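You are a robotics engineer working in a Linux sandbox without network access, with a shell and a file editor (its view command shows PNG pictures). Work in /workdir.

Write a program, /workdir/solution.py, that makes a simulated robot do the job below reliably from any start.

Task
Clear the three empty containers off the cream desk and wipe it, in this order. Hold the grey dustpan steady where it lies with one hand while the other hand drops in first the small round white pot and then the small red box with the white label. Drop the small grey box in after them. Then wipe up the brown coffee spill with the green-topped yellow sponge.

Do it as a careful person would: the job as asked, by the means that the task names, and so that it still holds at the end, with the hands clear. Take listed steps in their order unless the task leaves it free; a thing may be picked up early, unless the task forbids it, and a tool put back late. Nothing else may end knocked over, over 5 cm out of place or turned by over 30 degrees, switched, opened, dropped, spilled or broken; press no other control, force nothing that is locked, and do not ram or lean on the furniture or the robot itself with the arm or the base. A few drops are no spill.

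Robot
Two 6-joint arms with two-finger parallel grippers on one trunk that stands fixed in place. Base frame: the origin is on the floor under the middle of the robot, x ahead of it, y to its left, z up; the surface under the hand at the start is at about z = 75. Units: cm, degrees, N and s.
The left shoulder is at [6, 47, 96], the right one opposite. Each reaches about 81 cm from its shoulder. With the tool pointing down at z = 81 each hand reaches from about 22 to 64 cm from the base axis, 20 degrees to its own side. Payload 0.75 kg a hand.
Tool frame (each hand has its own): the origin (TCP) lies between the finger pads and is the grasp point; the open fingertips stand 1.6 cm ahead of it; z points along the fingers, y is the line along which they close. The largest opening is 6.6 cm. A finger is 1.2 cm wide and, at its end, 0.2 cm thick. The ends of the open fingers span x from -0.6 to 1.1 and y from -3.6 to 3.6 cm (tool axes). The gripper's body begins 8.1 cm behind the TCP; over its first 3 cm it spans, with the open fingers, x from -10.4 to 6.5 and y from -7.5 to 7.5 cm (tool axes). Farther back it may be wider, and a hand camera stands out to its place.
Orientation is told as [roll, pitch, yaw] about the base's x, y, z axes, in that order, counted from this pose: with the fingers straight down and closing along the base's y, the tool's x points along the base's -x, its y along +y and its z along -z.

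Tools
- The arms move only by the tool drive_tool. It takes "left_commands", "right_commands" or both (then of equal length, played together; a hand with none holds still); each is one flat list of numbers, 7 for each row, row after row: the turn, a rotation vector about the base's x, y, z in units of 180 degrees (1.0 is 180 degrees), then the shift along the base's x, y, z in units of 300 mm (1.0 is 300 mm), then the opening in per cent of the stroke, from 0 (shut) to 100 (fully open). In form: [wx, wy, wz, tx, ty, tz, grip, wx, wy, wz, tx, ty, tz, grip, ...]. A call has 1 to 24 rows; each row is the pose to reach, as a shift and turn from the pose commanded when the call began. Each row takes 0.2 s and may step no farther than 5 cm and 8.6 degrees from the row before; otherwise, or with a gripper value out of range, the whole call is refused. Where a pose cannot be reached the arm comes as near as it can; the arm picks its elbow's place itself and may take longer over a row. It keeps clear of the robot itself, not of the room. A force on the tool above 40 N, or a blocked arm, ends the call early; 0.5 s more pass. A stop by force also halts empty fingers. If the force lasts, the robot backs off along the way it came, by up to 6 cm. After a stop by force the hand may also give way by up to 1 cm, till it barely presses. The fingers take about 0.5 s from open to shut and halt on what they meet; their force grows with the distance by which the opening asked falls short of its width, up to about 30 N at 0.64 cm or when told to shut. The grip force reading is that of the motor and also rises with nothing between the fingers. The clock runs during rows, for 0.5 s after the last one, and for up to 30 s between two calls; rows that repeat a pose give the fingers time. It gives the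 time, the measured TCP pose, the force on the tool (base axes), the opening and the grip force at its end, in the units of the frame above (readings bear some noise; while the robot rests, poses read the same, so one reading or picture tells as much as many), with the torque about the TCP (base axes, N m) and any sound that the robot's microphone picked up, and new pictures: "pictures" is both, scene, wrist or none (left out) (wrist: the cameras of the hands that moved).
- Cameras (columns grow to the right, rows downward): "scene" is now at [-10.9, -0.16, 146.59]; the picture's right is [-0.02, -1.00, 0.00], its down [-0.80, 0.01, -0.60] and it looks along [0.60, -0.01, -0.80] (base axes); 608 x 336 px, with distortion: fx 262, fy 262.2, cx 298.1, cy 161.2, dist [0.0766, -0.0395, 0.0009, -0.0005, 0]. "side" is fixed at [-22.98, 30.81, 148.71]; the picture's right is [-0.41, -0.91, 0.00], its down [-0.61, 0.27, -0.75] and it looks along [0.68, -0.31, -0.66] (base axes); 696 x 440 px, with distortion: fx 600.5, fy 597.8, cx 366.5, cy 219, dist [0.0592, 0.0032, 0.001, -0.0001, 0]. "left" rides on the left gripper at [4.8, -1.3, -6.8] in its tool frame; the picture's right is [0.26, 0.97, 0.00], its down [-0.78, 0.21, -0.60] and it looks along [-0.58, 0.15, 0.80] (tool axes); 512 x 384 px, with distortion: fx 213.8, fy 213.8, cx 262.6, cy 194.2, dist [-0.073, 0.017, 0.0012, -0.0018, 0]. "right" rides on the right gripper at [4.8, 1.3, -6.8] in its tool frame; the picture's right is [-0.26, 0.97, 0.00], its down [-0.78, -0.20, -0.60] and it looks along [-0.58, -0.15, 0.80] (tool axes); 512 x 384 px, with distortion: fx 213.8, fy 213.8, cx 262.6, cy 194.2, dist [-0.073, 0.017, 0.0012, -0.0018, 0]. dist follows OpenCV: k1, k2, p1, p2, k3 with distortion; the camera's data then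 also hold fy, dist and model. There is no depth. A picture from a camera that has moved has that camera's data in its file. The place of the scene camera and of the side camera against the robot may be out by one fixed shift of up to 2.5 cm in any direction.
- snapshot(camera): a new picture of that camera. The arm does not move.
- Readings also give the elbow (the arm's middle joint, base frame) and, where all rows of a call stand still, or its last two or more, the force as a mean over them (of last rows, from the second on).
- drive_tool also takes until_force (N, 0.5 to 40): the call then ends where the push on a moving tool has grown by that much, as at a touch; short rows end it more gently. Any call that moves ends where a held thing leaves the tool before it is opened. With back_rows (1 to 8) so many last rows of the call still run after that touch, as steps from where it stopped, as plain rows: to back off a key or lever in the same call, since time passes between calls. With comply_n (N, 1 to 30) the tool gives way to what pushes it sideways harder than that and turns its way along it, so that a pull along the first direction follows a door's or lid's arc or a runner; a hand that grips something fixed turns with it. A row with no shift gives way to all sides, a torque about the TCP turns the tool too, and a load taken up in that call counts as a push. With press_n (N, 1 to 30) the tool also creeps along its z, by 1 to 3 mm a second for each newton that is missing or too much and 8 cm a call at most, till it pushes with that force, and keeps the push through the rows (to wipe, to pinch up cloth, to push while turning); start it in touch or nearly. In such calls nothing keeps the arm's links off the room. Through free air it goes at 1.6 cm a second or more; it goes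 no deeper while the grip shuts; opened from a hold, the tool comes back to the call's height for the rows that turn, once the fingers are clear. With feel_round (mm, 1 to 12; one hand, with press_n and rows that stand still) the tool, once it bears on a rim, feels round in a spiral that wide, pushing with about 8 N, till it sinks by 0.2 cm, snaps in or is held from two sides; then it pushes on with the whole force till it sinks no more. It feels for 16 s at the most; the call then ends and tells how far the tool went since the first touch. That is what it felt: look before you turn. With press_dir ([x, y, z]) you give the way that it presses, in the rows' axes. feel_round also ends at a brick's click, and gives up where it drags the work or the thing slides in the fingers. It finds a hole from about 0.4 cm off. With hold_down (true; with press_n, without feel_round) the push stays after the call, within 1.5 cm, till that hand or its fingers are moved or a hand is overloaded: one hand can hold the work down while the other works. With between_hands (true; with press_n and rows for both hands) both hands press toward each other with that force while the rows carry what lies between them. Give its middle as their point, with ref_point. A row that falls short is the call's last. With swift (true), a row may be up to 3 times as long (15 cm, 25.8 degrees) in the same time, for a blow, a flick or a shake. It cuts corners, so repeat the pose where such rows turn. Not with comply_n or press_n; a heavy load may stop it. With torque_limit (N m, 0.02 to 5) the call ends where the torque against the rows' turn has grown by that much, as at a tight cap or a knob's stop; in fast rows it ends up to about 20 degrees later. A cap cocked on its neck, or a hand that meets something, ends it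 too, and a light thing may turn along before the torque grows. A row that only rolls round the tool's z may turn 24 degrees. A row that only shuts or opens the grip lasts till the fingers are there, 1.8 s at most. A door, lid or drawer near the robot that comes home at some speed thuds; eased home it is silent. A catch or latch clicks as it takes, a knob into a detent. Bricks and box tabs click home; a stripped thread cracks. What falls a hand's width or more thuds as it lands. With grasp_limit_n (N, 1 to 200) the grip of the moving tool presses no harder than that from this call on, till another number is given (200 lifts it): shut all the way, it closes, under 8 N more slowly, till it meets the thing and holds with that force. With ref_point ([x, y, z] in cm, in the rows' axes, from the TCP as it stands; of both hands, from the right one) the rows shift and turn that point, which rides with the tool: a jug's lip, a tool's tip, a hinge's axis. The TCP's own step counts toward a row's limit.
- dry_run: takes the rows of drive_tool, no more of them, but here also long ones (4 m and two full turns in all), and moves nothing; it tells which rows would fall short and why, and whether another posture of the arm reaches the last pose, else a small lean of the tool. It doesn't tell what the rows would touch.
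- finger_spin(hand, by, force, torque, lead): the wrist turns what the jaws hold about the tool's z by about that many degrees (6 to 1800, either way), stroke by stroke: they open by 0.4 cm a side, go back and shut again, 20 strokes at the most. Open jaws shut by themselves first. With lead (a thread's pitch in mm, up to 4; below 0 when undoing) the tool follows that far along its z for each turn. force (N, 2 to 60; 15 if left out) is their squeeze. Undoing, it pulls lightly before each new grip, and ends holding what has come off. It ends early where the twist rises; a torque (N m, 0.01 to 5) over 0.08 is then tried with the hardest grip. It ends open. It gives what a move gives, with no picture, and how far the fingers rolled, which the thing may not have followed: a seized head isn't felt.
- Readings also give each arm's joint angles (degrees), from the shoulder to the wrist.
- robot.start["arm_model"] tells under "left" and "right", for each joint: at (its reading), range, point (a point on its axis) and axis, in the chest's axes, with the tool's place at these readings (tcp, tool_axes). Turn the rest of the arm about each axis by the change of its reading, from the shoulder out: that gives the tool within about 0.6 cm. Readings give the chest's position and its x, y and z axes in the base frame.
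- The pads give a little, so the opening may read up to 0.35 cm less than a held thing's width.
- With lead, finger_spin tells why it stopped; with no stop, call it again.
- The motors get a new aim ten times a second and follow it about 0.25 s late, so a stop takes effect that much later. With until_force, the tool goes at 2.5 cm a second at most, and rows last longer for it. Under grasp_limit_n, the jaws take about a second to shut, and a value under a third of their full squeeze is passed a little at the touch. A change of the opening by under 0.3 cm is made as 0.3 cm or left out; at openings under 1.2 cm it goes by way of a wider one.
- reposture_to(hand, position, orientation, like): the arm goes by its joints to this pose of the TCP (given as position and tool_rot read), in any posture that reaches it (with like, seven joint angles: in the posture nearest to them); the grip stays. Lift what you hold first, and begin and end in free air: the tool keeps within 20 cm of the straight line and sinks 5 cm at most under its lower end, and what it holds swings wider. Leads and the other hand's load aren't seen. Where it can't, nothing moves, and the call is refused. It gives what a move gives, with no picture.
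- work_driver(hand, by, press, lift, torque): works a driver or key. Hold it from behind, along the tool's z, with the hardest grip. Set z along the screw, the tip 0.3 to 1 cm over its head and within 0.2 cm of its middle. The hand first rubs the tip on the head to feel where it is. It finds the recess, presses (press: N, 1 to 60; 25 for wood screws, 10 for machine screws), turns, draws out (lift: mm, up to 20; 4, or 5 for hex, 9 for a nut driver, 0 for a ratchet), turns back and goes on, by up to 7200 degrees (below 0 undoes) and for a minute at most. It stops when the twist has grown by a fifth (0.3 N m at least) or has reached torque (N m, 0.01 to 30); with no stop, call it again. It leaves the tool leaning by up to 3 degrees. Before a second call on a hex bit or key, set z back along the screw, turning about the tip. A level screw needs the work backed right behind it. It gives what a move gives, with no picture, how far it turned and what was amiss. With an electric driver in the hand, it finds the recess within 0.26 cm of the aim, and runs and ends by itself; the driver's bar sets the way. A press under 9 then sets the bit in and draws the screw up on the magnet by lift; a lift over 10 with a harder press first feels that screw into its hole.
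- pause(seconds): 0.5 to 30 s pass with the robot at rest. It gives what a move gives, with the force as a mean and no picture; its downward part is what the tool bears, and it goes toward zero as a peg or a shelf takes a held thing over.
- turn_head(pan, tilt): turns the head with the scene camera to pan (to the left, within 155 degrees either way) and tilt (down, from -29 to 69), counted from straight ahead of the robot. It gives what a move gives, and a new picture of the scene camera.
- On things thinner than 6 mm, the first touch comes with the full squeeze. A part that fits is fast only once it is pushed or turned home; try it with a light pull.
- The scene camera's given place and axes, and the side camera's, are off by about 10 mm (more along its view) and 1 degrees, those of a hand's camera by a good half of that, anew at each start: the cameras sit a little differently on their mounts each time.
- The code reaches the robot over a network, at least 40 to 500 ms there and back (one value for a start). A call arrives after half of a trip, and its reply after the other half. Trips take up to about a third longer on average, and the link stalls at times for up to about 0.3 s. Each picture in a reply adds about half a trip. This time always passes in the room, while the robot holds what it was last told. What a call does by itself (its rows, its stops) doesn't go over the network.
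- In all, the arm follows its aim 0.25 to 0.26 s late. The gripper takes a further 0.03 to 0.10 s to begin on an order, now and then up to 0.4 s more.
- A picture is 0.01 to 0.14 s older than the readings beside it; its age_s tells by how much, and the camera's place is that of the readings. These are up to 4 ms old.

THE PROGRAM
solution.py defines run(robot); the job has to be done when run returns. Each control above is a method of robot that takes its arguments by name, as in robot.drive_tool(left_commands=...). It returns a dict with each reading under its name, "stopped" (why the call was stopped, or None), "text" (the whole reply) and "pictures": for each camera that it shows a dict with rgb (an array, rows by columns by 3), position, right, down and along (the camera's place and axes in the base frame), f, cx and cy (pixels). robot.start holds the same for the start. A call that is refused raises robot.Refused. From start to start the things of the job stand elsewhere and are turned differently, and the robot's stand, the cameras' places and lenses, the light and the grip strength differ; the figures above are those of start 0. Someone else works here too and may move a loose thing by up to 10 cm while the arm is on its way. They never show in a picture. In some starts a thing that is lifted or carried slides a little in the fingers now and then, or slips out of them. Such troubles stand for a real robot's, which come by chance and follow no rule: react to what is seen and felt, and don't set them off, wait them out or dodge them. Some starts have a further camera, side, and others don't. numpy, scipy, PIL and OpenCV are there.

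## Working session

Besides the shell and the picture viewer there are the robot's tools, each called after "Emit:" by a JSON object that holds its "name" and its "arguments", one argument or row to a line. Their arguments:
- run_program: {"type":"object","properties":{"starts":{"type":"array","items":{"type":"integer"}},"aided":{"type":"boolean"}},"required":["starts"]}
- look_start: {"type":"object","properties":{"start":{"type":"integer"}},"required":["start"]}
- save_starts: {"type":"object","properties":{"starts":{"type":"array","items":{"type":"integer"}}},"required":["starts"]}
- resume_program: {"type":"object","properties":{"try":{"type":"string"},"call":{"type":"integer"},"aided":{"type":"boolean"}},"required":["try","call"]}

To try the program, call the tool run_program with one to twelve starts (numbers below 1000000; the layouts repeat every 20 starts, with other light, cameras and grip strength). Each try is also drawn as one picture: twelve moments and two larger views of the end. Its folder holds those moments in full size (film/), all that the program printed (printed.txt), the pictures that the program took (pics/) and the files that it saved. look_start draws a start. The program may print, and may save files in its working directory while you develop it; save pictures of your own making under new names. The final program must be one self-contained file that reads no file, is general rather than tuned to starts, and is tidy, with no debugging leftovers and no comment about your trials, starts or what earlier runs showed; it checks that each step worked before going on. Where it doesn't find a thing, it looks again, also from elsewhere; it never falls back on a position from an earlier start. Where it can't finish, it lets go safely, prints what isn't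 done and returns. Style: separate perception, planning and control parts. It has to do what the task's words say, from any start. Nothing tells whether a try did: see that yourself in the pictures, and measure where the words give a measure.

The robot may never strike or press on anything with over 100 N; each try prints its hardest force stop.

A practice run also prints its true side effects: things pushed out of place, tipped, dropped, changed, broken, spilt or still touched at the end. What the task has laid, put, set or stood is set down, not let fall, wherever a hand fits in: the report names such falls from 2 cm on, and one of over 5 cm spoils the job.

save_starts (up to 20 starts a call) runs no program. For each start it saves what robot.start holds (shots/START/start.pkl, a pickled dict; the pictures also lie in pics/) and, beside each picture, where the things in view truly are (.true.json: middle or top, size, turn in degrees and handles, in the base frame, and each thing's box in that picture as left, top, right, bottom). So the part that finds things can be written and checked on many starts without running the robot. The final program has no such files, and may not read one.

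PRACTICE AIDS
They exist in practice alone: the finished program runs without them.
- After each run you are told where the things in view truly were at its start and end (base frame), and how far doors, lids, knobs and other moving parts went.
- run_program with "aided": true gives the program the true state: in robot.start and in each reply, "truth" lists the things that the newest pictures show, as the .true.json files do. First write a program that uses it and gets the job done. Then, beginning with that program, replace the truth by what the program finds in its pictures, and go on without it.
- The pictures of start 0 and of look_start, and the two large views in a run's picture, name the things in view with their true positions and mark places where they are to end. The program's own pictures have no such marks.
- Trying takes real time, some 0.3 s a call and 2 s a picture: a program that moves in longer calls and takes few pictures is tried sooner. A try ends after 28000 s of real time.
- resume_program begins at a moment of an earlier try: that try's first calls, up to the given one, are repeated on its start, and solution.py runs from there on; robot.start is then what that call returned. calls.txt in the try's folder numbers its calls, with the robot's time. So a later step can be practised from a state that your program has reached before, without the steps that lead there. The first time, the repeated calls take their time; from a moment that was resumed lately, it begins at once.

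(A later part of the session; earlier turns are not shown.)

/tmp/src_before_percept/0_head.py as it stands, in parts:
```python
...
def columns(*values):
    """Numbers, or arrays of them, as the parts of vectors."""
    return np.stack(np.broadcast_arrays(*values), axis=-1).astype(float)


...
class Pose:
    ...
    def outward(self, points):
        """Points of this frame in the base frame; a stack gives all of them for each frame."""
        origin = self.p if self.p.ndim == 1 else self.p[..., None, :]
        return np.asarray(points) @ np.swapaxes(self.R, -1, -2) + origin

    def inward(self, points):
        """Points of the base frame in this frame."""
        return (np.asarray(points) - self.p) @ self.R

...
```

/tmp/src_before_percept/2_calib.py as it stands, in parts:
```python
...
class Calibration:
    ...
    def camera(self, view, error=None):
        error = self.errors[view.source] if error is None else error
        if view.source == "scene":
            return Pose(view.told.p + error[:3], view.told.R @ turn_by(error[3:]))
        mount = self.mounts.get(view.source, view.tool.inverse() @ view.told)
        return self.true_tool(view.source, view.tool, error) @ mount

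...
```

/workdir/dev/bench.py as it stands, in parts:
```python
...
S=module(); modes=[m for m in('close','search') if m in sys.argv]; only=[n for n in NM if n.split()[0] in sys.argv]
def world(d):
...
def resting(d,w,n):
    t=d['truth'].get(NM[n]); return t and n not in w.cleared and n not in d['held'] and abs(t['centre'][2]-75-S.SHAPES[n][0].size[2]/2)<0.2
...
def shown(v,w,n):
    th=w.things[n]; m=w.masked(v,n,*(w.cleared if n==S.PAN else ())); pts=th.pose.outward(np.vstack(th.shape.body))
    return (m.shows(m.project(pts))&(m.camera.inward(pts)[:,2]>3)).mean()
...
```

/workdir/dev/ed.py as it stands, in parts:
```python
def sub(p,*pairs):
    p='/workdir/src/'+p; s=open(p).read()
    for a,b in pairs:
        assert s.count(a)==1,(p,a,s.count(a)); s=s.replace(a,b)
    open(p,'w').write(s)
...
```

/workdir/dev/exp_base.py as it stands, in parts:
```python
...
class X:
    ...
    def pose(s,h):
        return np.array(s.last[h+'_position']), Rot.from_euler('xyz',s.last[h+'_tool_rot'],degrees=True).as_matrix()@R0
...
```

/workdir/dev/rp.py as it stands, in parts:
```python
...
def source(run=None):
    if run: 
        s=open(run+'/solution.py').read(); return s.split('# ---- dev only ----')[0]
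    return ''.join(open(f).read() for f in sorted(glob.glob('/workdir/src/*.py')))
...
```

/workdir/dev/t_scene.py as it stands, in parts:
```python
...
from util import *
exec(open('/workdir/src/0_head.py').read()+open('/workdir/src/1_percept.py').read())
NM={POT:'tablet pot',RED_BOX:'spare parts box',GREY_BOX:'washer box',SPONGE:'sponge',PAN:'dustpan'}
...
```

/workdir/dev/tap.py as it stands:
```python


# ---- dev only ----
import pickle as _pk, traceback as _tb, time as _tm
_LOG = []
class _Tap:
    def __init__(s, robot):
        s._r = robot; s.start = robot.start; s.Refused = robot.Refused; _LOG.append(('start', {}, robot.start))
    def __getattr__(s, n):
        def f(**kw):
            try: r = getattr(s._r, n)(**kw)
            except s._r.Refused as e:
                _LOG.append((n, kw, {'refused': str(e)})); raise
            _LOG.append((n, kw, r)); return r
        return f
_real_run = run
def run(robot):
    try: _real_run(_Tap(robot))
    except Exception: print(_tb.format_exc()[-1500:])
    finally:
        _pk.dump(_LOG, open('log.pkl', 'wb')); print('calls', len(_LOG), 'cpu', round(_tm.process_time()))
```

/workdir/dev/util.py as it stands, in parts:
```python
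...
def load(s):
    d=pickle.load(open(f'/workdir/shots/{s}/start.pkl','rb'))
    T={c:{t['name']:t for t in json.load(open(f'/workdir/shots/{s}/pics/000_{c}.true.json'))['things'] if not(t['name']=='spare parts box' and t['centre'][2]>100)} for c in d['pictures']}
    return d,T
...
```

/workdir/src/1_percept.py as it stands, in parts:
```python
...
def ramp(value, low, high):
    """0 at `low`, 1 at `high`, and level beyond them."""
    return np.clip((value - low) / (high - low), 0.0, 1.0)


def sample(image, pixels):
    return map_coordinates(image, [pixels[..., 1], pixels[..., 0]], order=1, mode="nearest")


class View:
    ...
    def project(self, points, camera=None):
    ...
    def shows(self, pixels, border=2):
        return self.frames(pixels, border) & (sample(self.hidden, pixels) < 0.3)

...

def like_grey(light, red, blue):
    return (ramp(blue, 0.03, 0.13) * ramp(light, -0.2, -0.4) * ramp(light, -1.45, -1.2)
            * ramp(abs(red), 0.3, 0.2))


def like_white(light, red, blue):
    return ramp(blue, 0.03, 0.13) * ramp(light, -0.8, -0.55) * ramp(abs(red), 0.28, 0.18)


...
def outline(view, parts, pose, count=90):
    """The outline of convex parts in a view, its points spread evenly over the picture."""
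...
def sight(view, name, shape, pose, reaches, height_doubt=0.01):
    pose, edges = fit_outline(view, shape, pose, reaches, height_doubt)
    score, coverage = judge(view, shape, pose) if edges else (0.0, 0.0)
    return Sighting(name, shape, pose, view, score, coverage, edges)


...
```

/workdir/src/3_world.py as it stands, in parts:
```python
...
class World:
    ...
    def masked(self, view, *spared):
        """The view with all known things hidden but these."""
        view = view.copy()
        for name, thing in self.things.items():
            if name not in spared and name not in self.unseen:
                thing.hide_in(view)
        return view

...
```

```bash
cd /workdir && cat src/4_plan.py
```

```text
# ======================================================================================
# Planning
# ======================================================================================

SIDES = ("left", "right")
OTHER = dict(zip(SIDES, SIDES[::-1]))
LOOK_DISTANCES = (9.0, 4.5)             # how far short of a grip the hand stops to look
CARRY_LIFT, SPONGE_LIFT = 9.0, 3.5
TRAVEL_RAISE, TRAVEL_SAG = 1.2, 2.0     # how far the soft arm is aimed above a route, and may hang below it
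FINGER_PLAY = 1.5                       # a thing's width plus this is the least useful opening
ARMS_APART = 2.0


class ArmModel:
    """Kinematics of one arm with the elbow up, and a cover of spheres for its links and gripper."""

    # (distance from the elbow, radius)
    FOREARM = np.array([(0, 5.3), (4, 4.6), (8, 3.6), (11, 2.9), (14, 2.9), (17, 2.9), (20, 3.2),
                        (23, 4.0), (26.5, 4.2), (30, 4.0)])
    # (x, y, z, radius) in the tool frame
    PALM = np.array([(x, y, -9.8, 2.1) for x in (-2.0, 2.0) for y in (-5.6, -2.8, 0, 2.8, 5.6)]
                    + [(0, 0, -13, 3.6), (0, 0, -16.5, 3.8), (-5, 0, -12.3, 2.4), (-8.6, 0, -11.3, 3.4)])
    # (x, y beyond the finger's inner face, z, radius)
    FINGER = np.array([(0.25, 0.1, 1.15, 0.5), (0.25, 0.25, 0.3, 0.7), (0.15, 0.45, -0.8, 0.95),
                       (0.1, 0.75, -2.3, 1.3), (0, 1.1, -4.2, 1.7), (0, 1.2, -6.5, 1.9)])
    # The stouter finger by which the robot keeps clear of its own table
    GUARDED_FINGER = np.array([(0.25, 0.25, 0.3, 1.2)] + [(sign * x, y, z, radius) for sign in (1, -1) for x, y, z, radius
                              in ((0.9, 0.7, -2.3, 1.7), (1.75, 1.3, -4.2, 1.8), (1.7, 1.1, -6.2, 2.35))])

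    def __init__(self, side, start):
        model = start["arm_model"][side]
        points = np.array(model["point"]) + start["chest position"]
        self.side, self.shoulder = side, points[1]
        self.upper, self.fore = np.linalg.norm(points[3] - points[1]), np.linalg.norm(points[5] - points[3])
        self.hand = np.linalg.norm(np.array(model["tcp"]) - model["point"][5])
        rise, outward = points[3] - points[1], unit((points[5] - points[1])[:2])
        self.crook = np.degrees(np.arctan2(rise[:2] @ outward, rise[2])) - model["at"][1]
        self.lowest_rise = 90 - self.crook - model["range"][1][1]
        y = -1.3 if side == "left" else 1.3
        self.camera = np.array([(4.9, y, -7.2, 1.6), (4.3, y, -9.8, 2.2)])

    def _joints(self, tools):
        """Elbows, wrists, and the upper arm's rise in radians."""
        wrist = tools.p - self.hand * tools.R[..., 2]
        span = wrist - self.shoulder
        length = np.linalg.norm(span, axis=-1)
        cosine = (self.upper ** 2 + length ** 2 - self.fore ** 2) / (2 * self.upper * length)
        rise = np.arcsin(span[..., 2] / length) + np.arccos(cosine.clip(-1, 1))
        upper = np.cos(rise)[..., None] * unit(span * [1, 1, 0]) + np.sin(rise)[..., None] * UP
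        return self.shoulder + self.upper * upper, wrist, rise

    def slack(self, tools):
        """How far each pose is from the end of the arm's range: cm of reach, or eights of degrees."""
        elbow, wrist, rise = self._joints(tools)
        span, forearm = wrist - self.shoulder, unit(wrist - elbow)
        hinge = unit(np.cross(forearm, tools.R[..., 2]))

        def angle(a, b):
            return np.degrees(np.arccos((a * b).sum(axis=-1).clip(-1, 1)))

        pitch = angle(forearm, tools.R[..., 2])
        spare = [np.degrees(rise) - self.lowest_rise, pitch - 12, 124 - pitch,
                 100 - angle(hinge, unit(np.cross(UP, span))), 160 - angle(hinge, tools.R[..., 1])]
        return np.min([self.upper + self.fore - 0.3 - np.linalg.norm(span, axis=-1),
                       np.linalg.norm(span[..., :2], axis=-1) - 12, np.min(spare, axis=0) / 8], axis=0)

    def spheres(self, tools, opening, finger=FINGER):
        """Centres (poses, spheres, 3) and radii of the cover; the fingers' come last."""
        elbow, wrist, _ = self._joints(tools)
        upper, side = elbow - self.shoulder, unit(np.cross(UP, wrist - self.shoulder))
        crook = np.radians(self.crook)
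        bend = np.cos(crook) * (np.cos(crook) * upper - np.sin(crook) * np.cross(side, upper))
        spread = (np.asarray(opening)[..., None] / 2 * tools.R[..., 1])[..., None, :]
        rigid = np.vstack([self.PALM, self.camera])
        centres = [self.shoulder + np.linspace(0.2, 1, 7)[:, None] * bend[..., None, :],
                   elbow[..., None, :] + self.FOREARM[:, :1] / 30 * (wrist - elbow)[..., None, :],
                   tools.outward(rigid[:, :3]),
                   *(tools.outward(finger[:, :3] * [1, sign, 1]) + sign * spread for sign in (1, -1))]
        radii = np.r_[np.full(6, 3.0), 5.0, self.FOREARM[:, 1], rigid[:, 3], finger[:, 3], finger[:, 3]]
        return np.concatenate(centres, axis=-2), radii

    def coordinates(self, tools):
        """Poses as distance and bearing from the shoulder, height, yaw from that bearing, tilt, lean."""
        reach = tools.p - self.shoulder
        yaw, pitch, lean = Rotation.from_matrix(tools.R @ FINGERS_DOWN).as_euler("ZYX", True).T
        return columns(np.linalg.norm(reach[..., :2], axis=-1), heading(reach), tools.p[..., 2],
                       wrap(yaw - heading(reach)), -pitch, lean)

    def poses(self, coordinates):
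        distance, bearing, z, yaw, tilt, lean = np.asarray(coordinates, float).T
        place = rotated(turn("z", bearing), columns(distance, 0, z)) + self.shoulder * [1, 1, 0]
        return Pose(place, tool_axes(bearing + yaw, tilt, lean))

    def strain(self, tools):
        """A cost for postures far from the one in which the hand works best."""
        _, _, _, yaw, tilt, lean = self.coordinates(tools).T
        return (yaw / 70) ** 2 + 2 * (yaw / 100) ** 6 + ((tilt - 8) / 28) ** 2 + (lean / 30) ** 2


def sphere_gaps(centres, radii, other_centres, other_radii):
    """For each of many covers of spheres, the gap to one other cover."""
    apart = (cdist(centres.reshape(-1, 3), other_centres) - other_radii).min(axis=1)
    return (apart.reshape(centres.shape[:-1]) - radii).min(axis=-1)


def crowding(gaps, comfortable=2.0):
    """A cost that grows as a gap closes, and is infinite once it has."""
    return np.where(gaps > 0, 3.0 * (1 - gaps / comfortable).clip(0) ** 2, np.inf)


@dataclass(frozen=True)
class Solid:
    """A box to keep `margin` away from; `rounding` widens it into an upright cylinder."""
    pose: Pose
    half: np.ndarray
    margin: float
    rounding: float = 0.0

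    @staticmethod
    def spanning(frame, xs, ys, zs, margin, rounding=0.0):
        spans = np.array([xs, ys, zs], float)
        middle = Pose(frame.outward(spans.mean(axis=1)), frame.R)
        return Solid(middle, np.ptp(spans, axis=1) / 2, margin, rounding)

    def distance(self, points):
        x, y, z = np.moveaxis(abs(self.pose.inward(points)) - self.half, -1, 0)
        level = np.hypot(x.clip(0), y.clip(0)) + np.maximum(x, y).clip(max=0) - self.rounding
        return np.hypot(level.clip(0), z.clip(0)) + np.maximum(level, z).clip(max=0) - self.margin

    def gaps(self, centres, radii):
        """For each of many covers of spheres, the gap to this solid; those far off aren't looked into."""
        middles, spread = centres.mean(axis=0), np.linalg.norm(np.ptp(centres, axis=0), axis=-1)
        near = self.distance(middles) - radii - spread < 6
        return (self.distance(centres[:, near]) - radii[near]).min(axis=1, initial=6.0)


ROBOT_TABLE = Solid.spanning(Pose.flat(0, 0, 0), (-40, 17.5), (-70, 70), (-20, 8.3), 0.0)


def solids_of(name, shape, frame):
    length, width, height = shape.size
    if name == BOTTLE:
        return [Solid.spanning(frame, (0, 0), (0, 0), zs, 1.0, radius)
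                for zs, radius in (((0, 12), 3.75), ((12, 18), 2.8), ((18, 24), 4.2))]
    if name == PAN:
        slope = np.degrees(np.arctan2(PAN_WALL_HEIGHT, PAN_LIP - PAN_WALL_KINK))
        taper = frame @ Pose(np.array([PAN_WALL_KINK, 0, PAN_WALL_HEIGHT]), turn("y", slope))
        walls = [Solid.spanning(frame, (PAN_BACK, PAN_BACK + 1.3), (-PAN_HALF_WIDTH, PAN_HALF_WIDTH),
                                (0, PAN_WALL_HEIGHT), 0.4)]
        for sign in (1, -1):
            ys = (sign * (PAN_HALF_WIDTH - 0.3), sign * PAN_HALF_WIDTH)
            walls += [Solid.spanning(frame, (PAN_BACK, PAN_WALL_KINK), ys, (0, PAN_WALL_HEIGHT), 0.4),
                      Solid.spanning(taper, (0, 16.8), ys, (-5, 0), 0.4)]
        return walls + [Solid.spanning(frame, (-PAN_LIP, PAN_BACK), (-1.1, 1.1), (3.1, 6.3), 0.3)]
    if not shape.period:
        return [Solid.spanning(frame, (0, 0), (0, 0), (0, height), 0.3, width / 2)]
    return [Solid.spanning(frame, (-length / 2, length / 2), (-width / 2, width / 2), (0, height), 0.3)]


def underside(shape):
    """Points round the rim of a shape's bottom."""
    length, width, _ = shape.size
    if not shape.period:
        return rings((width / 2, 0))[::2]
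    xs, ys = (np.linspace(-side / 2, side / 2, int(side / 1.8) + 2) for side in (length, width))
    return np.array([(x, y, 0) for x in xs for y in ys if x in xs[[0, -1]] or y in ys[[0, -1]]])


class Space:
    """The free space round one arm."""

    def __init__(self, arm, calibration, solids, other_arm=None):
        self.arm, self.calibration, self.solids, self.other_arm = arm, calibration, solids, other_arm

    def slack(self, tools):
        return self.arm.slack(self.calibration.as_read(self.arm.side, tools))

    def cover(self, tools, opening, load=None):
        """The spheres of the arm and of the points (tool frame) that it carries."""
        centres, radii = self.arm.spheres(tools, opening)
        if load is None:
            return centres, radii
        return np.concatenate([centres, tools.outward(load)], axis=1), np.r_[radii, np.full(load.shape[-2], 0.2)]

    def gaps(self, tools, opening, load=None):
        """For each pose, the room (cm) that is left: in reach, over the desk, to each obstacle."""
        read = self.calibration.as_read(self.arm.side, tools)
        guarded, guarded_radii = self.arm.spheres(read, opening, self.arm.GUARDED_FINGER)
        centres, radii = self.cover(tools, opening, load)
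        palm = slice(12, len(guarded_radii) - 2 * len(self.arm.GUARDED_FINGER))
        table = np.minimum(ROBOT_TABLE.gaps(centres[:, 12:], radii[12:]),
                           ROBOT_TABLE.gaps(guarded[:, 12:], guarded_radii[12:]))
        gaps = [self.arm.slack(read), (centres[:, palm, 2] - radii[palm]).min(axis=1) - DESK_Z - 0.7, 2 * table]
        gaps += [solid.gaps(centres, radii) for solid in self.solids]
        if self.other_arm is not None:
            gaps.append(sphere_gaps(centres, radii, *self.other_arm) - ARMS_APART)
        return np.stack(gaps, axis=1)

    def costs(self, paths, opening, load=None):
        """For a stack of paths: how cramped and awkward each is; infinite where it can't be taken."""
        costs = np.full(len(paths), np.inf)
        reached = self.slack(paths[:, -1]) > 0
        if reached.any():
            paths, opening = paths[reached], np.broadcast_to(opening, len(reached))[reached]
            load = load[reached] if np.ndim(load) == 3 else load
            gaps = np.min([self.gaps(paths[:, k], opening, load) for k in range(paths.p.shape[1])], axis=0)
            costs[reached] = crowding(gaps).sum(axis=1) + self.arm.strain(paths[:, -1])
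        return costs

    def route(self, start, goal, opening, load=None):
        """Closely spaced poses from start to goal that keep clear even if the arm sags; or None.

        Gaps that are narrow at an end should widen away from it; failing that, they mustn't close.
        """
        ends = np.array([self.arm.coordinates(start), self.arm.coordinates(goal)])
        per_step = np.array([2.5, 2.5, 2.5, 5.0, 5.0, 5.0])
        lifts = [np.outer(ends[:, 2].max() + extra - ends[:, 2], [0, 0, 1, 0, 0, 0]) for extra in (0, 3, 6, 10)]
        swerves = np.random.default_rng(0).uniform([-18, -14, 0, 0, -15, 0], [3, 14, 22, 0, 15, 0], (240, 2, 6))
        narrow = None
        for detour in [0.0, *lifts, *(swerves * np.linspace(0.2, 1, len(swerves))[:, None, None])]:
            corners = [ends[0], *(ends + detour), ends[1]]
            legs = [np.linspace(a, b, int(np.ceil(abs((b - a) / per_step).max())) + 1)[1:]
                    for a, b in zip(corners, corners[1:])]
            tools = self.arm.poses(np.vstack([ends[0], *legs]))
            gaps = np.minimum(*(self.gaps(tools.shifted(z * UP), opening, load) for z in (TRAVEL_RAISE, -TRAVEL_SAG)))
            wanted = np.r_[0.0, 0.0, np.full(gaps.shape[1] - 2, 1.0)]
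            if narrow is None and (gaps >= np.minimum(wanted, gaps[[0, -1]].min(axis=0) - 0.4).clip(-0.4)).all():
                narrow = tools
            for end in (0, -1):
                away = np.linalg.norm(tools.p - tools.p[end], axis=1)[:, None]
                wanted = np.minimum(wanted, gaps[end] - 0.3 + 0.15 * away)
            if (gaps >= wanted).all():
                return tools
        return narrow


# ---- Ways to grip ----------------------------------------------------------------------

@dataclass(frozen=True)
class Grasp:
    """A way to grip a thing, or a stack of ways."""
    path: Pose                          # tool poses in the thing's frame: two to look from, then to the grip
    held: Pose                          # the thing in the tool frame, once the fingers have squared it up
    width: np.ndarray                   # the opening then
    opening: np.ndarray                 # the opening on the way in
    cost: np.ndarray

    @staticmethod
    def entering(tools, squared, width, opening, cost, back=None):
        """Grips reached along a line; by default it runs between the vertical and the fingers' direction."""
        back = unit(UP - tools.R[..., 2]) if back is None else back
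        path = Pose.stack([tools.shifted(distance * back) for distance in (*LOOK_DISTANCES, 0.0)])
        return Grasp(path, squared.inverse(), *columns(width, opening, cost).T)

    def __getitem__(self, index):
        return Grasp(*(part[index] for part in vars(self).values()))

    def __len__(self):
        return len(self.cost)


def now_and_then(rng, count, chance, high, low=None):
    """Random numbers, by default on both sides of zero; all but a share of them are zero."""
    return rng.uniform(-high if low is None else low, high, count) * (rng.random(count) < chance)


def container_grasps(shape, rng, count=3000):
    """Grips across a container's sides, with the fingertips just clear of the desk. Half are for tight places."""
    length, width, height = shape.size
    tilt, tight = rng.uniform(-12, 52, count), np.arange(count) % 2
    skew, lean, along, across = (now_and_then(rng, count, np.maximum(chance, 0.8 * tight) * bool(shape.period), most)
                                 for chance, most in ((0.4, 16), (0.2, 1.0), (0.4, 1.0), (0.15, 1.0)))
    quarter = rng.integers(4, size=count) if length < 5.3 else 2 * rng.integers(2, size=count)
    yaw = 90.0 * quarter if shape.period else rng.uniform(0, 360, count)
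    side, extent = np.where(quarter % 2, length, width), np.where(quarter % 2, width, length)
    narrow = (rng.random(count) < 0.3 + 0.3 * tight) & (side < 4.2)
    opening = np.where(narrow, np.minimum(side + FINGER_PLAY, FULL_OPENING), FULL_OPENING)
    along, across = along * (extent / 2 - 1.3).clip(0), across * (opening - 1.0 - side) / 2
    lean *= np.degrees(2 * min(height - 0.8, 1.6) / (opening + side))       # the higher fingertip must still catch

    def tool(yaw_turned, leaning, sideways, spread):
        R = turn("z", yaw_turned) @ turn("x", leaning) @ tool_axes(0, tilt)
        p = rotated(turn("z", yaw), columns(along, sideways, 0)) - R @ [0.25, 0, TIP_AHEAD - min(1.4, 0.45 * height)]
        lowest = (R[:, 2] @ (FINGERTIP * [1, 0, 1]).T).min(axis=1) - abs(R[:, 2, 1]) * spread / 2
        p[:, 2] = max(0.35, height - 4.0) - lowest
        return Pose(p, R)

    cost = (abs(skew) / 7 + abs(lean) / 5 + 0.7 * abs(along) + 2 * abs(across) + (side - 4.2).clip(0)
            + 1.2 * (opening < FULL_OPENING))
    return Grasp.entering(tool(yaw + skew, lean, across, opening), tool(yaw, 0 * lean, 0, 0), side, opening, cost)


def handle_grasps():
    x, yaw, tilt, lean = np.array(list(itertools.product(
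        (-8.5, -11.5, -14.5), (0, 180), (-25, -12, 0, 15, 30, 45), (-40, -25, -12, 0, 12, 25, 40)))).T
    R = turn("z", yaw) @ turn("x", lean) @ tool_axes(0, tilt)
    tools = Pose(columns(x, 0, handle_height(x)) - R @ [0.2, 0, 0], R)
    return Grasp.entering(tools, tools, 2.2, FULL_OPENING, ((x + 11) / 5) ** 2 + (lean / 25) ** 2)


def sponge_grasps(shape, bite=2.6):
    """The sponge is as wide as the open hand, so it is pinched at a corner, which enters the fingers aslant."""
    length, width, _ = shape.size
    quarter, tilt = np.array(list(itertools.product(range(4), (0, 8, 16, 25, 35)))).T
    outward = turn("z", 45 + 90 * quarter)[..., 0]
    tips = np.sign(outward) * [length / 2, width / 2, 0] - bite * outward + 0.7 * UP
    R = tool_axes(heading(-outward), tilt)
    tools = Pose(tips - R @ [0.25, 0, TIP_AHEAD], R)
    return Grasp.entering(tools, tools, 2 * bite, FULL_OPENING, tilt / 20, unit(UP + 0.6 * outward))


@dataclass(frozen=True)
class Transfer:
    """A way to get a container into the dustpan, or a stack of ways."""
    grasp: Grasp
    spot: Pose                          # the container as it is let go, in the dustpan's frame
    cost: np.ndarray

    def __getitem__(self, index):
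        return Transfer(self.grasp[index], self.spot[index], self.cost[index])

    def __len__(self):
        return len(self.cost)

    def release(self, pan):
        return pan @ self.spot @ self.grasp.held.inverse()


@dataclass(frozen=True)
class Plan:
    """Which hand moves the next container and how; and how the other hand holds the dustpan."""
    picker: str
    transfer: Transfer
    hold: Grasp = None                  # None: the other hand stays as it is
    hold_late: bool = False             # there's room for the hold only once the container is lifted
    cost: float = 0.0


class Planner:
    """Chooses where to look from, how to grip, and where to let go."""

    def __init__(self, arms, calibration, world):
        self.arms, self.calibration, self.world = arms, calibration, world
        self.rng = np.random.default_rng(0)

    def space(self, side, other_tool=None, without=()):
        """The room for an arm, the other arm's tool being at a pose, with some things left out."""
        world, solids = self.world, []
        if world.corner is not None:
            solids += [Solid.spanning(Pose.flat(*world.corner, 0), *spans, 1.5) for spans in FURNITURE.values()]
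            if BOTTLE not in world.things:
                solids.append(Solid.spanning(Pose.flat(*world.corner, 0), *zip(*BOTTLE_AREA), (0, 24), 0.0))
        for name, thing in world.things.items():
            if name not in without:
                solids += solids_of(name, thing.shape, thing.pose)
            elif name == PAN:
                solids += solids_of(name, thing.shape, thing.pose)[:-1]
        other = None if other_tool is None else self.arms[OTHER[side]].spheres(other_tool, 4.0)
        return Space(self.arms[side], self.calibration, solids, other)

    def parking(self, side):
        """High up and drawn in, out of the head camera's way."""
        return self.arms[side].poses((19, -50, 113, 0, 0, 0) if side == "left" else (22, 32, 112, 0, 0, 0))

    @staticmethod
    def viewpoint(space, point, distance, twist=0.0):
        """A tool pose whose camera has a point in clear view, about `distance` ahead of the TCP."""
        yaw, tilt, angle, farther = np.array(list(itertools.product(
            range(-60, 61, 15), (-12, 0, 15, 30, 45), (12, 20, 32), (0, 3, 6)))).T
        R = tool_axes(heading(point - space.arm.shoulder) + yaw, tilt)
        rays = rotated(turn("y", -angle), columns(0, 0, distance + farther + 7))
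        tools = Pose(point - rotated(R, space.arm.camera[0, :3] + rays), R)
        costs = space.costs(Pose.stack([tools.shifted(-(TRAVEL_SAG + 2) * UP), tools]), FULL_OPENING)
        costs += ((yaw - twist) / 20) ** 2 + ((angle - 12) / 12) ** 2 + farther / 3
        return tools[costs.argmin()] if np.isfinite(costs.min()) else None

    @staticmethod
    def rated(space, thing, grasps, lift=CARRY_LIFT):
        """The possible ones among some grasps, with their full cost, the best first."""
        paths = thing.pose @ grasps.path
        stops = [paths[:, -1].shifted(lift * UP), *(paths[:, k] for k in range(paths.p.shape[1]))]
        costs = grasps.cost + space.costs(Pose.stack(stops), grasps.opening)
        return replace(grasps, cost=costs)[np.argsort(costs)[:np.isfinite(costs).sum()]]

    def transfers(self, side, other_tool, name, count=3000):
        """Good ways to get a container into the dustpan, each to another spot; the best first."""
        thing, pan, rng = self.world.things[name], self.world.things[PAN].pose, self.rng
        space = self.space(side, other_tool, (name,))
        grasps = self.rated(space, thing, container_grasps(thing.shape, rng))
        if not len(grasps):
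            return None
        many, rim, height = 12 * count, underside(thing.shape), thing.shape.size[2]
        chances = np.exp((grasps.cost[0] - grasps.cost) / 2)
        grasps = grasps[rng.choice(len(grasps), many, p=chances / chances.sum())]
        spots = rng.uniform((-2, -10.5, 0), (9.5, 10.5, 0), (many, 3))
        aim = heading(pan.outward(spots) - space.arm.shoulder) - pan.yaw + rng.normal(0, 28, many)
        extra_tilt = now_and_then(rng, many, 0.5, 32 if height < 2.5 else 8, -8)
        R = turn("ZYZ", columns(aim, -extra_tilt, -heading(-grasps.held.R[:, 0])))
        spots[:, 2] = 0.5 + now_and_then(rng, many, 0.5, 3, 0) - (R[:, 2] @ rim.T).min(axis=1)
        fall = spots[:, 2] + height / 2 * (R[:, 2, 2] - 1)
        costs = (grasps.cost + (1.0 if height < 2.5 else 2.0) * fall + 3 * (fall > 1.7)
                 + (spots[:, 0] - 6).clip(0) ** 2 / 5)
        ways = Transfer(grasps, Pose(spots + PAN_FLOOR * UP, R), costs)
        ways = ways[np.flatnonzero((space.slack(ways.release(pan)) > 0) & (fall < 3.8))[:count]]
        if not len(ways):
            return None
        tools = ways.release(pan)
        costs = ways.cost + space.costs(Pose.stack([tools.shifted(lift * UP) for lift in (CARRY_LIFT, 3, 0)]),
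                                        ways.grasp.width + FINGER_PLAY, ways.grasp.held.outward(rim))
        order = np.argsort(costs)[:np.isfinite(costs).sum()]
        cells = np.c_[ways.spot.p[order, :2] / 1.5, ways.spot.p[order, 2] / 2, ways.spot.yaw[order] / 60].round()
        order = order[np.sort(np.unique(cells, axis=0, return_index=True)[1])[:90]]
        return replace(ways, cost=costs)[order] if len(order) else None

    def _release_cover(self, side, name, ways, lift=0.0):
        tools = ways.release(self.world.things[PAN].pose).shifted(lift * UP)
        load = ways.grasp.held.outward(underside(self.world.things[name].shape))
        return self.space(side).cover(tools, ways.grasp.width + FINGER_PLAY, load)

    def _clashes(self, side, name, ways, later_name, later_ways):
        """For each spot of one container, the cost that it adds to each way of a later one."""
        cover = self._release_cover(side, later_name, later_ways)
        spots = self.world.things[PAN].pose @ ways.spot
        shape = self.world.things[name].shape
        return np.array([crowding(solids_of(name, shape, Pose.flat(*p[:2], yaw, DESK_Z + PAN_FLOOR))[0].gaps(*cover))
                         for p, yaw in zip(spots.p, spots.yaw)])

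    def _ways_with_room_for_last(self, picker, names):
        """Ways for the first containers, with the cost for each choice of their spots, all following."""
        ways = [self.transfers(picker, None, name) for name in names]
        if any(way is None for way in ways):
            return None, None
        axes = [tuple(k for k in range(len(names)) if k != own) for own in range(len(names))]
        table = sum(np.expand_dims(way.cost, axis) for way, axis in zip(ways, axes))
        if len(names) == 2:
            table = table + self._clashes(picker, names[0], ways[0], names[1], ways[1])
        if GREY_BOX in self.world.unseen:
            return ways, table
        own, other = (self.transfers(side, None, GREY_BOX) for side in (picker, OTHER[picker]))
        last = np.full(table.shape, 40.0 if other is None else other.cost[0] + 2)
        if own is not None:
            clashes = sum(np.expand_dims(self._clashes(picker, name, way, GREY_BOX, own), axis)
                          for name, way, axis in zip(names, ways, axes))
            last = np.minimum(last, (own.cost + clashes).min(axis=-1))
        return ways, table + last

    def with_pan_held(self, names, holding=None):
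        """The plan for the first of these containers, chosen so that the others can follow.

        `holding` is the side and tool pose of a hand that holds the dustpan already.
        """
        pan, plans = self.world.things[PAN], []
        for holder in SIDES if holding is None else holding[:1]:
            picker = OTHER[holder]
            holds = self.rated(self.space(holder, None, (PAN,)), pan, handle_grasps())[:80]
            ways, table = self._ways_with_room_for_last(picker, names) if len(holds) else (None, None)
            if ways is None:
                continue
            releasing = [[self._release_cover(picker, name, way, lift) for lift in (0, CARRY_LIFT)]
                         for name, way in zip(names, ways)]
            picking = [[self.arms[picker].spheres(self.world.things[name].pose @ way.grasp.path[:, k], FULL_OPENING)
                        for k in (0, -1)] for name, way in zip(names, ways)]
            for hold in holds if holding is None else [None]:
                tool = holding[1] if hold is None else pan.pose @ hold.path[-1]
                cover = self.arms[holder].spheres(tool, 3.0)
                for late in (False, True) if holding is None else (False,):
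                    total = table + (0.0 if hold is None else hold.cost + 25 * late)
                    for k in range(len(names)):
                        covers = releasing[k] + ([] if late else picking[k])
                        gaps = np.min([sphere_gaps(*c, *cover) for c in covers], axis=0) - ARMS_APART
                        if late and k == 0:
                            hover = self.arms[holder].spheres(pan.pose @ hold.path[0], FULL_OPENING)
                            gaps = np.minimum(gaps, sphere_gaps(*releasing[0][1], *hover) - ARMS_APART)
                        total = total + crowding(gaps, 4.0).reshape(-1, *[1] * (len(names) - 1 - k))
                    best = np.unravel_index(total.argmin(), total.shape)
                    if np.isfinite(total[best]):
                        plans.append(Plan(picker, ways[0][best[0]], hold, late, total[best]))
        return min(plans, key=lambda plan: plan.cost, default=None)

    def with_either_hand(self, name):
        ways = {side: self.transfers(side, self.parking(OTHER[side]), name) for side in SIDES}
        plans = [Plan(side, way[0], cost=way.cost[0]) for side, way in ways.items() if way is not None]
        return min(plans, key=lambda plan: plan.cost, default=None)

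    def sponge_plan(self):
        """The hand and the grasp for wiping, or None."""
        sponge, plans = self.world.things[SPONGE], []
        for side in SIDES:
            space = self.space(side, self.parking(OTHER[side]), (SPONGE,))
            for grasp in self.rated(space, sponge, sponge_grasps(sponge.shape), SPONGE_LIFT):
                strokes = self.strokes(space, grasp.held, self.world.spill, DESK_Z)
                if strokes:
                    plans.append((grasp.cost - len(strokes) / 8, side, grasp))
        return min(plans, key=lambda plan: plan[0])[1:] if plans else None

    def strokes(self, space, held, stain, level):
        """Tool poses that rub to and fro over a stain, on three arcs about the shoulder from near to far.

        The sponge presses hardest between its middle and the fingers, so that is the part that follows the arcs.
        """
        offsets = stain - space.arm.shoulder
        distances, bearings = np.linalg.norm(offsets[:, :2], axis=1), heading(offsets)
        middle, spread = (distances.max() + distances.min()) / 2, max(np.ptp(distances) / 2 - 1.0, 1.0)
        per_cm = np.degrees(1 / middle)
        span = np.arange(bearings.min() - 4.5 * per_cm, bearings.max() + 4.5 * per_cm, per_cm)
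        tool = held.inverse().shifted(held.inverse().p * [-0.5, -0.5, 0])
        load, strokes = held.outward(underside(self.world.things[SPONGE].shape)), []
        for distance in middle + spread * np.array([-1.0, 0.0, 1.0]):
            places = space.arm.poses(columns(distance, span, level, 0, 0, 0)).p
            arc = Pose(places, turn("z", span - heading(-held.R[0]))) @ tool
            clear = np.isfinite(space.costs(Pose.stack([arc.shifted(SPONGE_LIFT * UP), arc]), 4.0, load))
            runs = [list(run) for free, run in itertools.groupby(range(len(arc)), clear.__getitem__) if free]
            lane = max(runs, key=len, default=[])
            if len(lane) >= 6:
                turns = [lane[k] for k in (len(lane) // 2, 0, -1, len(lane) // 2)]
                for start, end in zip(turns, turns[1:]):
                    strokes += arc[np.linspace(start, end, abs(end - start) // 2 + 2).round().astype(int)]
        return strokes
```

```bash
cd /workdir && cat dev/t_phantom.py dev/t_col.py dev/bench.py; cat build.sh; ls data | head -50; ls runs
```

```text
"""searches with the true thing hidden: whatever is found is a phantom"""
import sys; sys.path.insert(0,'/workdir/dev')
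from bench import *
def one(f):
    R=[]
    for d in pickle.load(open(f,'rb'))[::3]:
        if d['corner'] is None: continue
        v,w=world(d)
        if len(w.things)<5 or set(d['held'])-{S.PAN}: continue
        for n in (*S.CONTAINERS,S.SPONGE):
            w.tumbled={n} if 'tumbled' in sys.argv else set()
            m=w.masked(v); w.things[n].hide_in(m,4); s=w.search(m,n); im=None
            if s:
                im=d['pic']['rgb'][:,:,::-1].copy(); u=v.project(s.middle[None])[0]; r=int(np.clip(v.scale_at(s.middle)*9,20,190)); f_=240/(2*r)
                im=cv2.warpAffine(im,np.array([[f_,0,120-f_*u[0]],[0,f_,120-f_*u[1]]]),(240,240),flags=cv2.INTER_CUBIC)
                for q in S.outline(v,s.shape.parts,s.pose).pixels: cv2.circle(im,tuple(((q-u)*f_+120).clip(-999,999).astype(int).tolist()),1,(255,0,255),-1)
                cv2.putText(im,f"{d['run']}/{d['call']} {v.source[0]} {n[:4]} {s.score:.2f}",(2,12),0,.45,(0,255,255),1)
            R.append((n,s and s.score,im))
    return R
if __name__=='__main__':
    from multiprocessing import Pool
    with Pool(2) as p: R=sum(p.map(one,sorted(glob.glob('/workdir/data/*.pkl')),1),[])
    for n in NM: print(n,sum(r[0]==n for r in R),sorted(round(r[1],2) for r in R if r[0]==n and r[1]))
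    bad=[r[2] for r in sorted((r for r in R if r[1]),key=lambda r:-r[1])]
    if bad: sheet(bad[:21],7,'/workdir/view/bad.png',220)
import sys; sys.path.insert(0,'/workdir/dev')
from bench import *
def one(f):
    R=[]
    for d in pickle.load(open(f,'rb')):
        if d['corner'] is None: continue
        v,w=world(d)
        # geometric desk level
        pts=S.columns(*np.meshgrid(np.arange(1,42,1.5),np.arange(-47,-1,1.5)),75).reshape(-1,3)+np.r_[w.corner,0]; m=w.masked(v); px=m.project(pts); ok=m.shows(px)&(v.camera.inward(pts)[:,2]>3)
        geo=[np.median(S.sample(i,px[ok])) if ok.sum()>20 else np.nan for i in(v.light,v.redness,v.blueness)]
        for n in (S.POT,S.GREY_BOX):
            if not resting(d,w,n) or shown(v,w,n)<0.9: continue
            th=w.things[n]; dist=np.linalg.norm(v.camera.inward(th.middle))
            if v.source!='scene' and dist>40: continue
            m=w.masked(v,n); s=S.sight(m,n,th.shape,th.pose,(0.9,0.6,0.4,0.2),0.01 if v.source=='scene' else .4)
            if np.linalg.norm(s.pose.p-th.pose.p)>1.3: continue
            line=S.outline(m,th.shape.parts,s.pose); inner=v.project(s.pose.outward(line.middles+0.75*(line.points-line.middles))); out=line.pixels+line.normals*(max(.25*v.scale_at(s.pose.p),2)+2)*1.5
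            f=lambda p:[np.percentile(S.sample(i,p),[15,50,85]) for i in(v.light,v.redness,v.blueness)]
            R.append((n,'scene' if v.source=='scene' else 'near' if dist<22 else 'far',np.r_[np.ravel(f(inner)),np.ravel(f(out)),geo,s.score],f"{d['run']}/{d['call']}"))
    return R
if __name__=='__main__':
    from multiprocessing import Pool
    with Pool(2) as p: R=sum(p.map(one,sorted(glob.glob('/workdir/data/*.pkl')),1),[])
    pickle.dump(R,open('/tmp/col.pkl','wb')); np.set_printoptions(precision=2,suppress=True,linewidth=170)
    for k in sorted({r[:2] for r in R}):
        X=np.array([r[2] for r in R if r[:2]==k]); print(k,len(X))
        for nm,c in (('in L15',X[:,0]),('in L85',X[:,2]),('in L85-out',X[:,2]-X[:,10]),('in L85-geo',X[:,2]-X[:,18]),('in B15-out',X[:,6]-X[:,16]),('in B50-out',X[:,7]-X[:,16]),('outL15',X[:,9]),('outL50',X[:,10]),('outB85-50',X[:,17]-X[:,16]),('geoL',X[:,18]),('geoB',X[:,20]),('score',X[:,21])):
            print(f'   {nm:11s}',np.nanpercentile(c,[0,3,15,50,85,97,100]))
"""python dev/bench.py [close] [search] [runs...] : perception against the truth"""
import sys; sys.path.insert(0,'/workdir/dev')
from rp import *
cv2.setNumThreads(1)
S=module(); modes=[m for m in('close','search') if m in sys.argv]; only=[n for n in NM if n.split()[0] in sys.argv]
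def world(d):
    v=S.View(d['pic'],d['source']); v.camera=S.Pose(*d['camera']); v.hidden=d['hidden'].astype(np.float32)
    w=S.World(); w.corner=d['corner']
    for n,k in NM.items():
        if k in d['truth']:
            t=d['truth'][k]; w.place(S.Sighting(n,S.SHAPES[n][0],tpose(S,t),v))
    for n in list(w.things):
        if n in S.CONTAINERS and w.is_in_pan(w.things[n]): w.cleared.add(n)
    w.balance(v)
    return v,w
def resting(d,w,n):
    t=d['truth'].get(NM[n]); return t and n not in w.cleared and n not in d['held'] and abs(t['centre'][2]-75-S.SHAPES[n][0].size[2]/2)<0.2
def good(p,th,tol):
    per=th.shape.period; e=np.linalg.norm((p.p-th.pose.p)[:2]); return e<tol and (not per or abs(S.wrap(p.yaw-th.pose.yaw,per))<9),e
def shown(v,w,n):
    th=w.things[n]; m=w.masked(v,n,*(w.cleared if n==S.PAN else ())); pts=th.pose.outward(np.vstack(th.shape.body))
    return (m.shows(m.project(pts))&(m.camera.inward(pts)[:,2]>3)).mean()
def one(f):
    res=[]; rng=np.random.default_rng(0)
    for d in pickle.load(open(f,'rb')):
        if d['corner'] is None: continue
        v,w=world(d)
        for n in only or (*S.CONTAINERS,S.SPONGE,S.PAN):
            if not resting(d,w,n): continue
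            th=w.things[n]; sh=shown(v,w,n); aim=th.pose.outward([-11,0,5]) if n==S.PAN else th.middle; loc=v.camera.inward(aim); trials=[]
            if 'close' in modes and n!=S.PAN and v.source!='scene' and np.linalg.norm(loc)<24 and loc[2]>0.88*np.linalg.norm(loc) and sh>(0.15 if n==S.PAN else 0.7):
                for k in range(3):
                    e=rng.normal(0,[.45,.45,3]); exp=S.Pose.flat(*th.pose.p[:2]+e[:2],th.pose.yaw+e[2]*bool(th.shape.period))
                    p=w.close_up(v,n,exp); trials.append(('close',p,th.shape))
            if 'search' in modes and np.linalg.norm(loc)<(150 if v.source=='scene' else 42) and sh>(0.6 if n==S.PAN else 0.95):
                s=w.search(w.masked(v,n,*(w.cleared if n==S.PAN else ())),n); trials.append(('s_'+('scene' if v.source=='scene' else 'hand'),s and s.pose,th.shape))
            for kind,p,shape in trials:
                ok,e=(False,np.nan) if p is None else good(p,th,1.2 if kind=='close' else 1.8); im=None
                if not ok:
                    im=d['pic']['rgb'][:,:,::-1].copy(); u=v.project(aim[None])[0]; r=int(np.clip(v.scale_at(aim)*(24 if n==S.PAN else 7),20,190)); f_=240/(2*r)
                    im=cv2.warpAffine(im,np.array([[f_,0,120-f_*u[0]],[0,f_,120-f_*u[1]]]),(240,240),flags=cv2.INTER_CUBIC)
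                    if p is not None:
                        for q in S.outline(v,shape.parts,p).pixels: cv2.circle(im,tuple(((q-u)*f_+120).clip(-999,999).astype(int).tolist()),1,(255,0,255),-1)
                    cv2.putText(im,f"{d['run']}/{d['call']} {kind} {n[:4]}",(2,12),0,.42,(0,255,255),1)
                res.append((kind,n,'ok' if ok else 'none' if p is None else 'WRONG',e,im))
    return res
if __name__=='__main__':
    from multiprocessing import Pool
    runs=[a for a in sys.argv[1:] if a[0].isdigit()]; t=time.time()
    files=[f for f in sorted(glob.glob('/workdir/data/*.pkl')) if not runs or any(os.path.basename(f).startswith(r+'.') for r in runs)]
    with Pool(2) as p: R=sum(p.map(one,files,1),[])
    for k,n in sorted({r[:2] for r in R}):
        rs=[r for r in R if r[:2]==(k,n)]; es=[r[3] for r in rs if r[2]=='ok'] or [0]
        print(f'{k:8s}{n:10s}',{s:sum(r[2]==s for r in rs) for s in('ok','none','WRONG')},f'err {np.median(es):.2f} {np.max(es):.2f}')
    bad=[r[4] for r in sorted(R,key=lambda r:r[2]) if r[4] is not None]; print(len(bad),'bad',round(time.time()-t),'s')
    if bad: sheet(bad[:28],7,'/workdir/view/bad.png',220)
#!/bin/sh
cd /workdir
cat src/*.py > solution.py
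[ "$1" = final ] || cat dev/tap.py >> solution.py
python -m py_compile solution.py && python -m pyflakes solution.py 2>/dev/null
true
11.0.pkl
12.1.pkl
12.3.pkl
12.6.pkl
12.8.pkl
15.21.pkl
15.23.pkl
15.24.pkl
15.25.pkl
15.26.pkl
15.27.pkl
15.28.pkl
15.29.pkl
15.30.pkl
15.31.pkl
15.32.pkl
15.33.pkl
002_start0
003_start0
004_start0
005_start0
006_start0
008_start5
009_start0
010_start0
011_start0
012_start1
012_start3
012_start6
012_start8
013_start1
014_start1
015_start21
015_start23
015_start24
015_start25
015_start26
015_start27
015_start28
015_start29
015_start30
015_start31
015_start32
015_start33
016_start24
017_start25
018_start25
```

```bash
cd /workdir && export OMP_NUM_THREADS=1 OPENBLAS_NUM_THREADS=1 && ./build.sh && cat > dev/t_green.py <<'EOF'
import sys; sys.path.insert(0,'/workdir/dev')
from bench import *
def one(f):
    R=[]
    for d in pickle.load(open(f,'rb')):
        if d['corner'] is None: continue
        v,w=world(d); m=w.masked(v)
        pts=S.columns(*np.meshgrid(np.arange(2,40,1.),np.arange(1.5,6,1.)),75).reshape(-1,3)+np.r_[w.corner,0]; px=m.project(pts); ok=m.shows(px)&(v.camera.inward(pts)[:,2]>3)
        if ok.sum()>30: R.append(('green',v.source[0],[np.median(S.sample(i,px[ok])) for i in(v.light,v.redness,v.blueness)]))
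        for n in (S.POT,S.GREY_BOX):
            if not resting(d,w,n) or shown(v,w,n)<0.9: continue
            th=w.things[n]; dist=np.linalg.norm(v.camera.inward(th.middle))
            if v.source!='scene' and dist>40: continue
            m=w.masked(v,n); s=S.sight(m,n,th.shape,th.pose,(0.9,0.6,0.4,0.2),0.01 if v.source=='scene' else .4)
            if np.linalg.norm(s.pose.p-th.pose.p)>1.3: continue
            line=S.outline(m,th.shape.parts,s.pose); inner=v.project(s.pose.outward(line.middles+0.75*(line.points-line.middles)))
            R.append((n,v.source[0],[np.median(S.sample(i,inner)) for i in(v.light,v.redness,v.blueness)]))
    return R
if __name__=='__main__':
    from multiprocessing import Pool
    with Pool(2) as p: R=sum(p.map(one,sorted(glob.glob('/workdir/data/*.pkl')),1),[])
    np.set_printoptions(precision=2,suppress=True,linewidth=170)
    for k in sorted({r[:2] for r in R}):
        X=np.array([r[2] for r in R if r[:2]==k]); print(k,len(X),*(f'{n}{np.percentile(X[:,i],[0,5,50,95,100])}' for i,n in enumerate('LRB')))
EOF
python dev/t_green.py
```

```text
('green', 'l') 102 L[-0.64 -0.57 -0.45 -0.19 -0.14] R[-0.21 -0.2  -0.19 -0.17 -0.13] B[-0.09 -0.04  0.02  0.06  0.08]
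('green', 'r') 68 L[-0.66 -0.42 -0.34 -0.26 -0.07] R[-0.21 -0.21 -0.2  -0.15 -0.01] B[0.03 0.03 0.06 0.09 0.13]
('green', 's') 195 L[-0.55 -0.46 -0.38 -0.19 -0.13] R[-0.21 -0.2  -0.2  -0.19 -0.18] B[0.02 0.03 0.05 0.07 0.08]
('grey box', 'l') 76 L[-0.79 -0.73 -0.53 -0.45 -0.38] R[-0.09 -0.08 -0.06 -0.04 -0.02] B[0.09 0.18 0.23 0.27 0.31]
('grey box', 'r') 32 L[-0.97 -0.87 -0.56 -0.42 -0.38] R[-0.08 -0.08 -0.06 -0.05 -0.04] B[0.15 0.17 0.22 0.26 0.27]
('grey box', 's') 69 L[-0.74 -0.67 -0.54 -0.46 -0.46] R[-0.06 -0.05 -0.04 -0.02 -0.  ] B[0.05 0.11 0.16 0.18 0.18]
('white pot', 'l') 68 L[-0.4  -0.31 -0.06  0.14  0.23] R[-0.05 -0.04 -0.01  0.02  0.02] B[-0.    0.01  0.11  0.21  0.22]
('white pot', 'r') 22 L[-0.3  -0.28 -0.14 -0.04 -0.03] R[-0.04 -0.04 -0.03 -0.01 -0.01] B[0.11 0.13 0.16 0.19 0.2 ]
('white pot', 's') 60 L[-0.14 -0.13 -0.08  0.01  0.04] R[-0.03 -0.03 -0.02 -0.01 -0.01] B[0.11 0.12 0.13 0.14 0.15]
```

```bash
cd /workdir && export OMP_NUM_THREADS=1 OPENBLAS_NUM_THREADS=1 && cat dev/ed.py && python - <<'EOF'
import sys; sys.path.insert(0,'dev')
from ed import *
sub('src/1_percept.py',
('''def like_grey(light, red, blue):
    return (ramp(blue, 0.03, 0.13) * ramp(light, -0.2, -0.4) * ramp(light, -1.45, -1.2)
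            * ramp(abs(red), 0.3, 0.2))


def like_white(light, red, blue):
    return ramp(blue, 0.03, 0.13) * ramp(light, -0.8, -0.55) * ramp(abs(red), 0.28, 0.18)
''','''def like_neutral(red, blue):
    return ramp(blue, 0.03, 0.13) * ramp(red, -0.19, -0.12) * ramp(red, 0.3, 0.2)


def like_grey(light, red, blue):
    return like_neutral(red, blue) * ramp(light, -0.2, -0.4) * ramp(light, -1.45, -1.2)


def like_white(light, red, blue):
    return like_neutral(red, blue) * ramp(light, -0.8, -0.55)
'''))
EOF
./build.sh && time python dev/t_phantom.py tumbled
```

```text
def sub(p,*pairs):
    p='/workdir/src/'+p; s=open(p).read()
    for a,b in pairs:
        assert s.count(a)==1,(p,a,s.count(a)); s=s.replace(a,b)
    open(p,'w').write(s)
def between(p,a,b,new):
    p='/workdir/src/'+p; s=open(p).read(); i=s.index(a); j=s.index(b,i) if b else len(s); open(p,'w').write(s[:i]+new+s[j:])
white pot 193 [np.float64(0.45), np.float64(0.46), np.float64(0.46), np.float64(0.47), np.float64(0.47), np.float64(0.48), np.float64(0.48), np.float64(0.48), np.float64(0.49), np.float64(0.5), np.float64(0.5), np.float64(0.5), np.float64(0.51), np.float64(0.51), np.float64(0.51), np.float64(0.51), np.float64(0.55), np.float64(0.57), np.float64(0.59), np.float64(0.61), np.float64(0.65)]
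red box 193 [np.float64(0.48), np.float64(0.51), np.float64(0.53), np.float64(0.57)]
grey box 193 [np.float64(0.45), np.float64(0.46), np.float64(0.47), np.float64(0.48), np.float64(0.48), np.float64(0.49), np.float64(0.5), np.float64(0.51), np.float64(0.53), np.float64(0.54), np.float64(0.57), np.float64(0.75)]
sponge 193 [np.float64(0.5)]
dustpan 0 []
spray bottle 0 []Traceback (most recent call last):
  File "<stdin>", line 3, in <module>
  File "/workdir/dev/ed.py", line 2, in sub
    p='/workdir/src/'+p; s=open(p).read()
                           ~~~~^^^
FileNotFoundError: [Errno 2] No such file or directory: '/workdir/src/src/1_percept.py'

real	1m27.327s
user	2m50.855s
sys	0m0.525s
```

```bash
cd /workdir && export OMP_NUM_THREADS=1 OPENBLAS_NUM_THREADS=1 && sed -i 's/sorted(round(r\[1\],2)/sorted(round(float(r[1]),2)/' dev/t_phantom.py && python - <<'EOF'
import sys; sys.path.insert(0,'dev')
from ed import *
sub('1_percept.py',
('''def like_grey(light, red, blue):
    return (ramp(blue, 0.03, 0.13) * ramp(light, -0.2, -0.4) * ramp(light, -1.45, -1.2)
            * ramp(abs(red), 0.3, 0.2))


def like_white(light, red, blue):
    return ramp(blue, 0.03, 0.13) * ramp(light, -0.8, -0.55) * ramp(abs(red), 0.28, 0.18)
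''','''def like_neutral(red, blue):
    return ramp(blue, 0.03, 0.13) * ramp(red, -0.19, -0.12) * ramp(red, 0.3, 0.2)


def like_grey(light, red, blue):
    return like_neutral(red, blue) * ramp(light, -0.2, -0.4) * ramp(light, -1.45, -1.2)


def like_white(light, red, blue):
    return like_neutral(red, blue) * ramp(light, -0.8, -0.55)
'''))
EOF
./build.sh && time python dev/t_phantom.py tumbled
```

```text
white pot 193 [0.45, 0.45, 0.46, 0.47, 0.5, 0.59]
red box 193 [0.48, 0.51, 0.53, 0.57]
grey box 193 [0.45, 0.46, 0.47, 0.48, 0.48, 0.53, 0.54, 0.75]
sponge 193 [0.5]
dustpan 0 []
spray bottle 0 []
real	1m5.960s
user	2m7.641s
sys	0m0.612s
```

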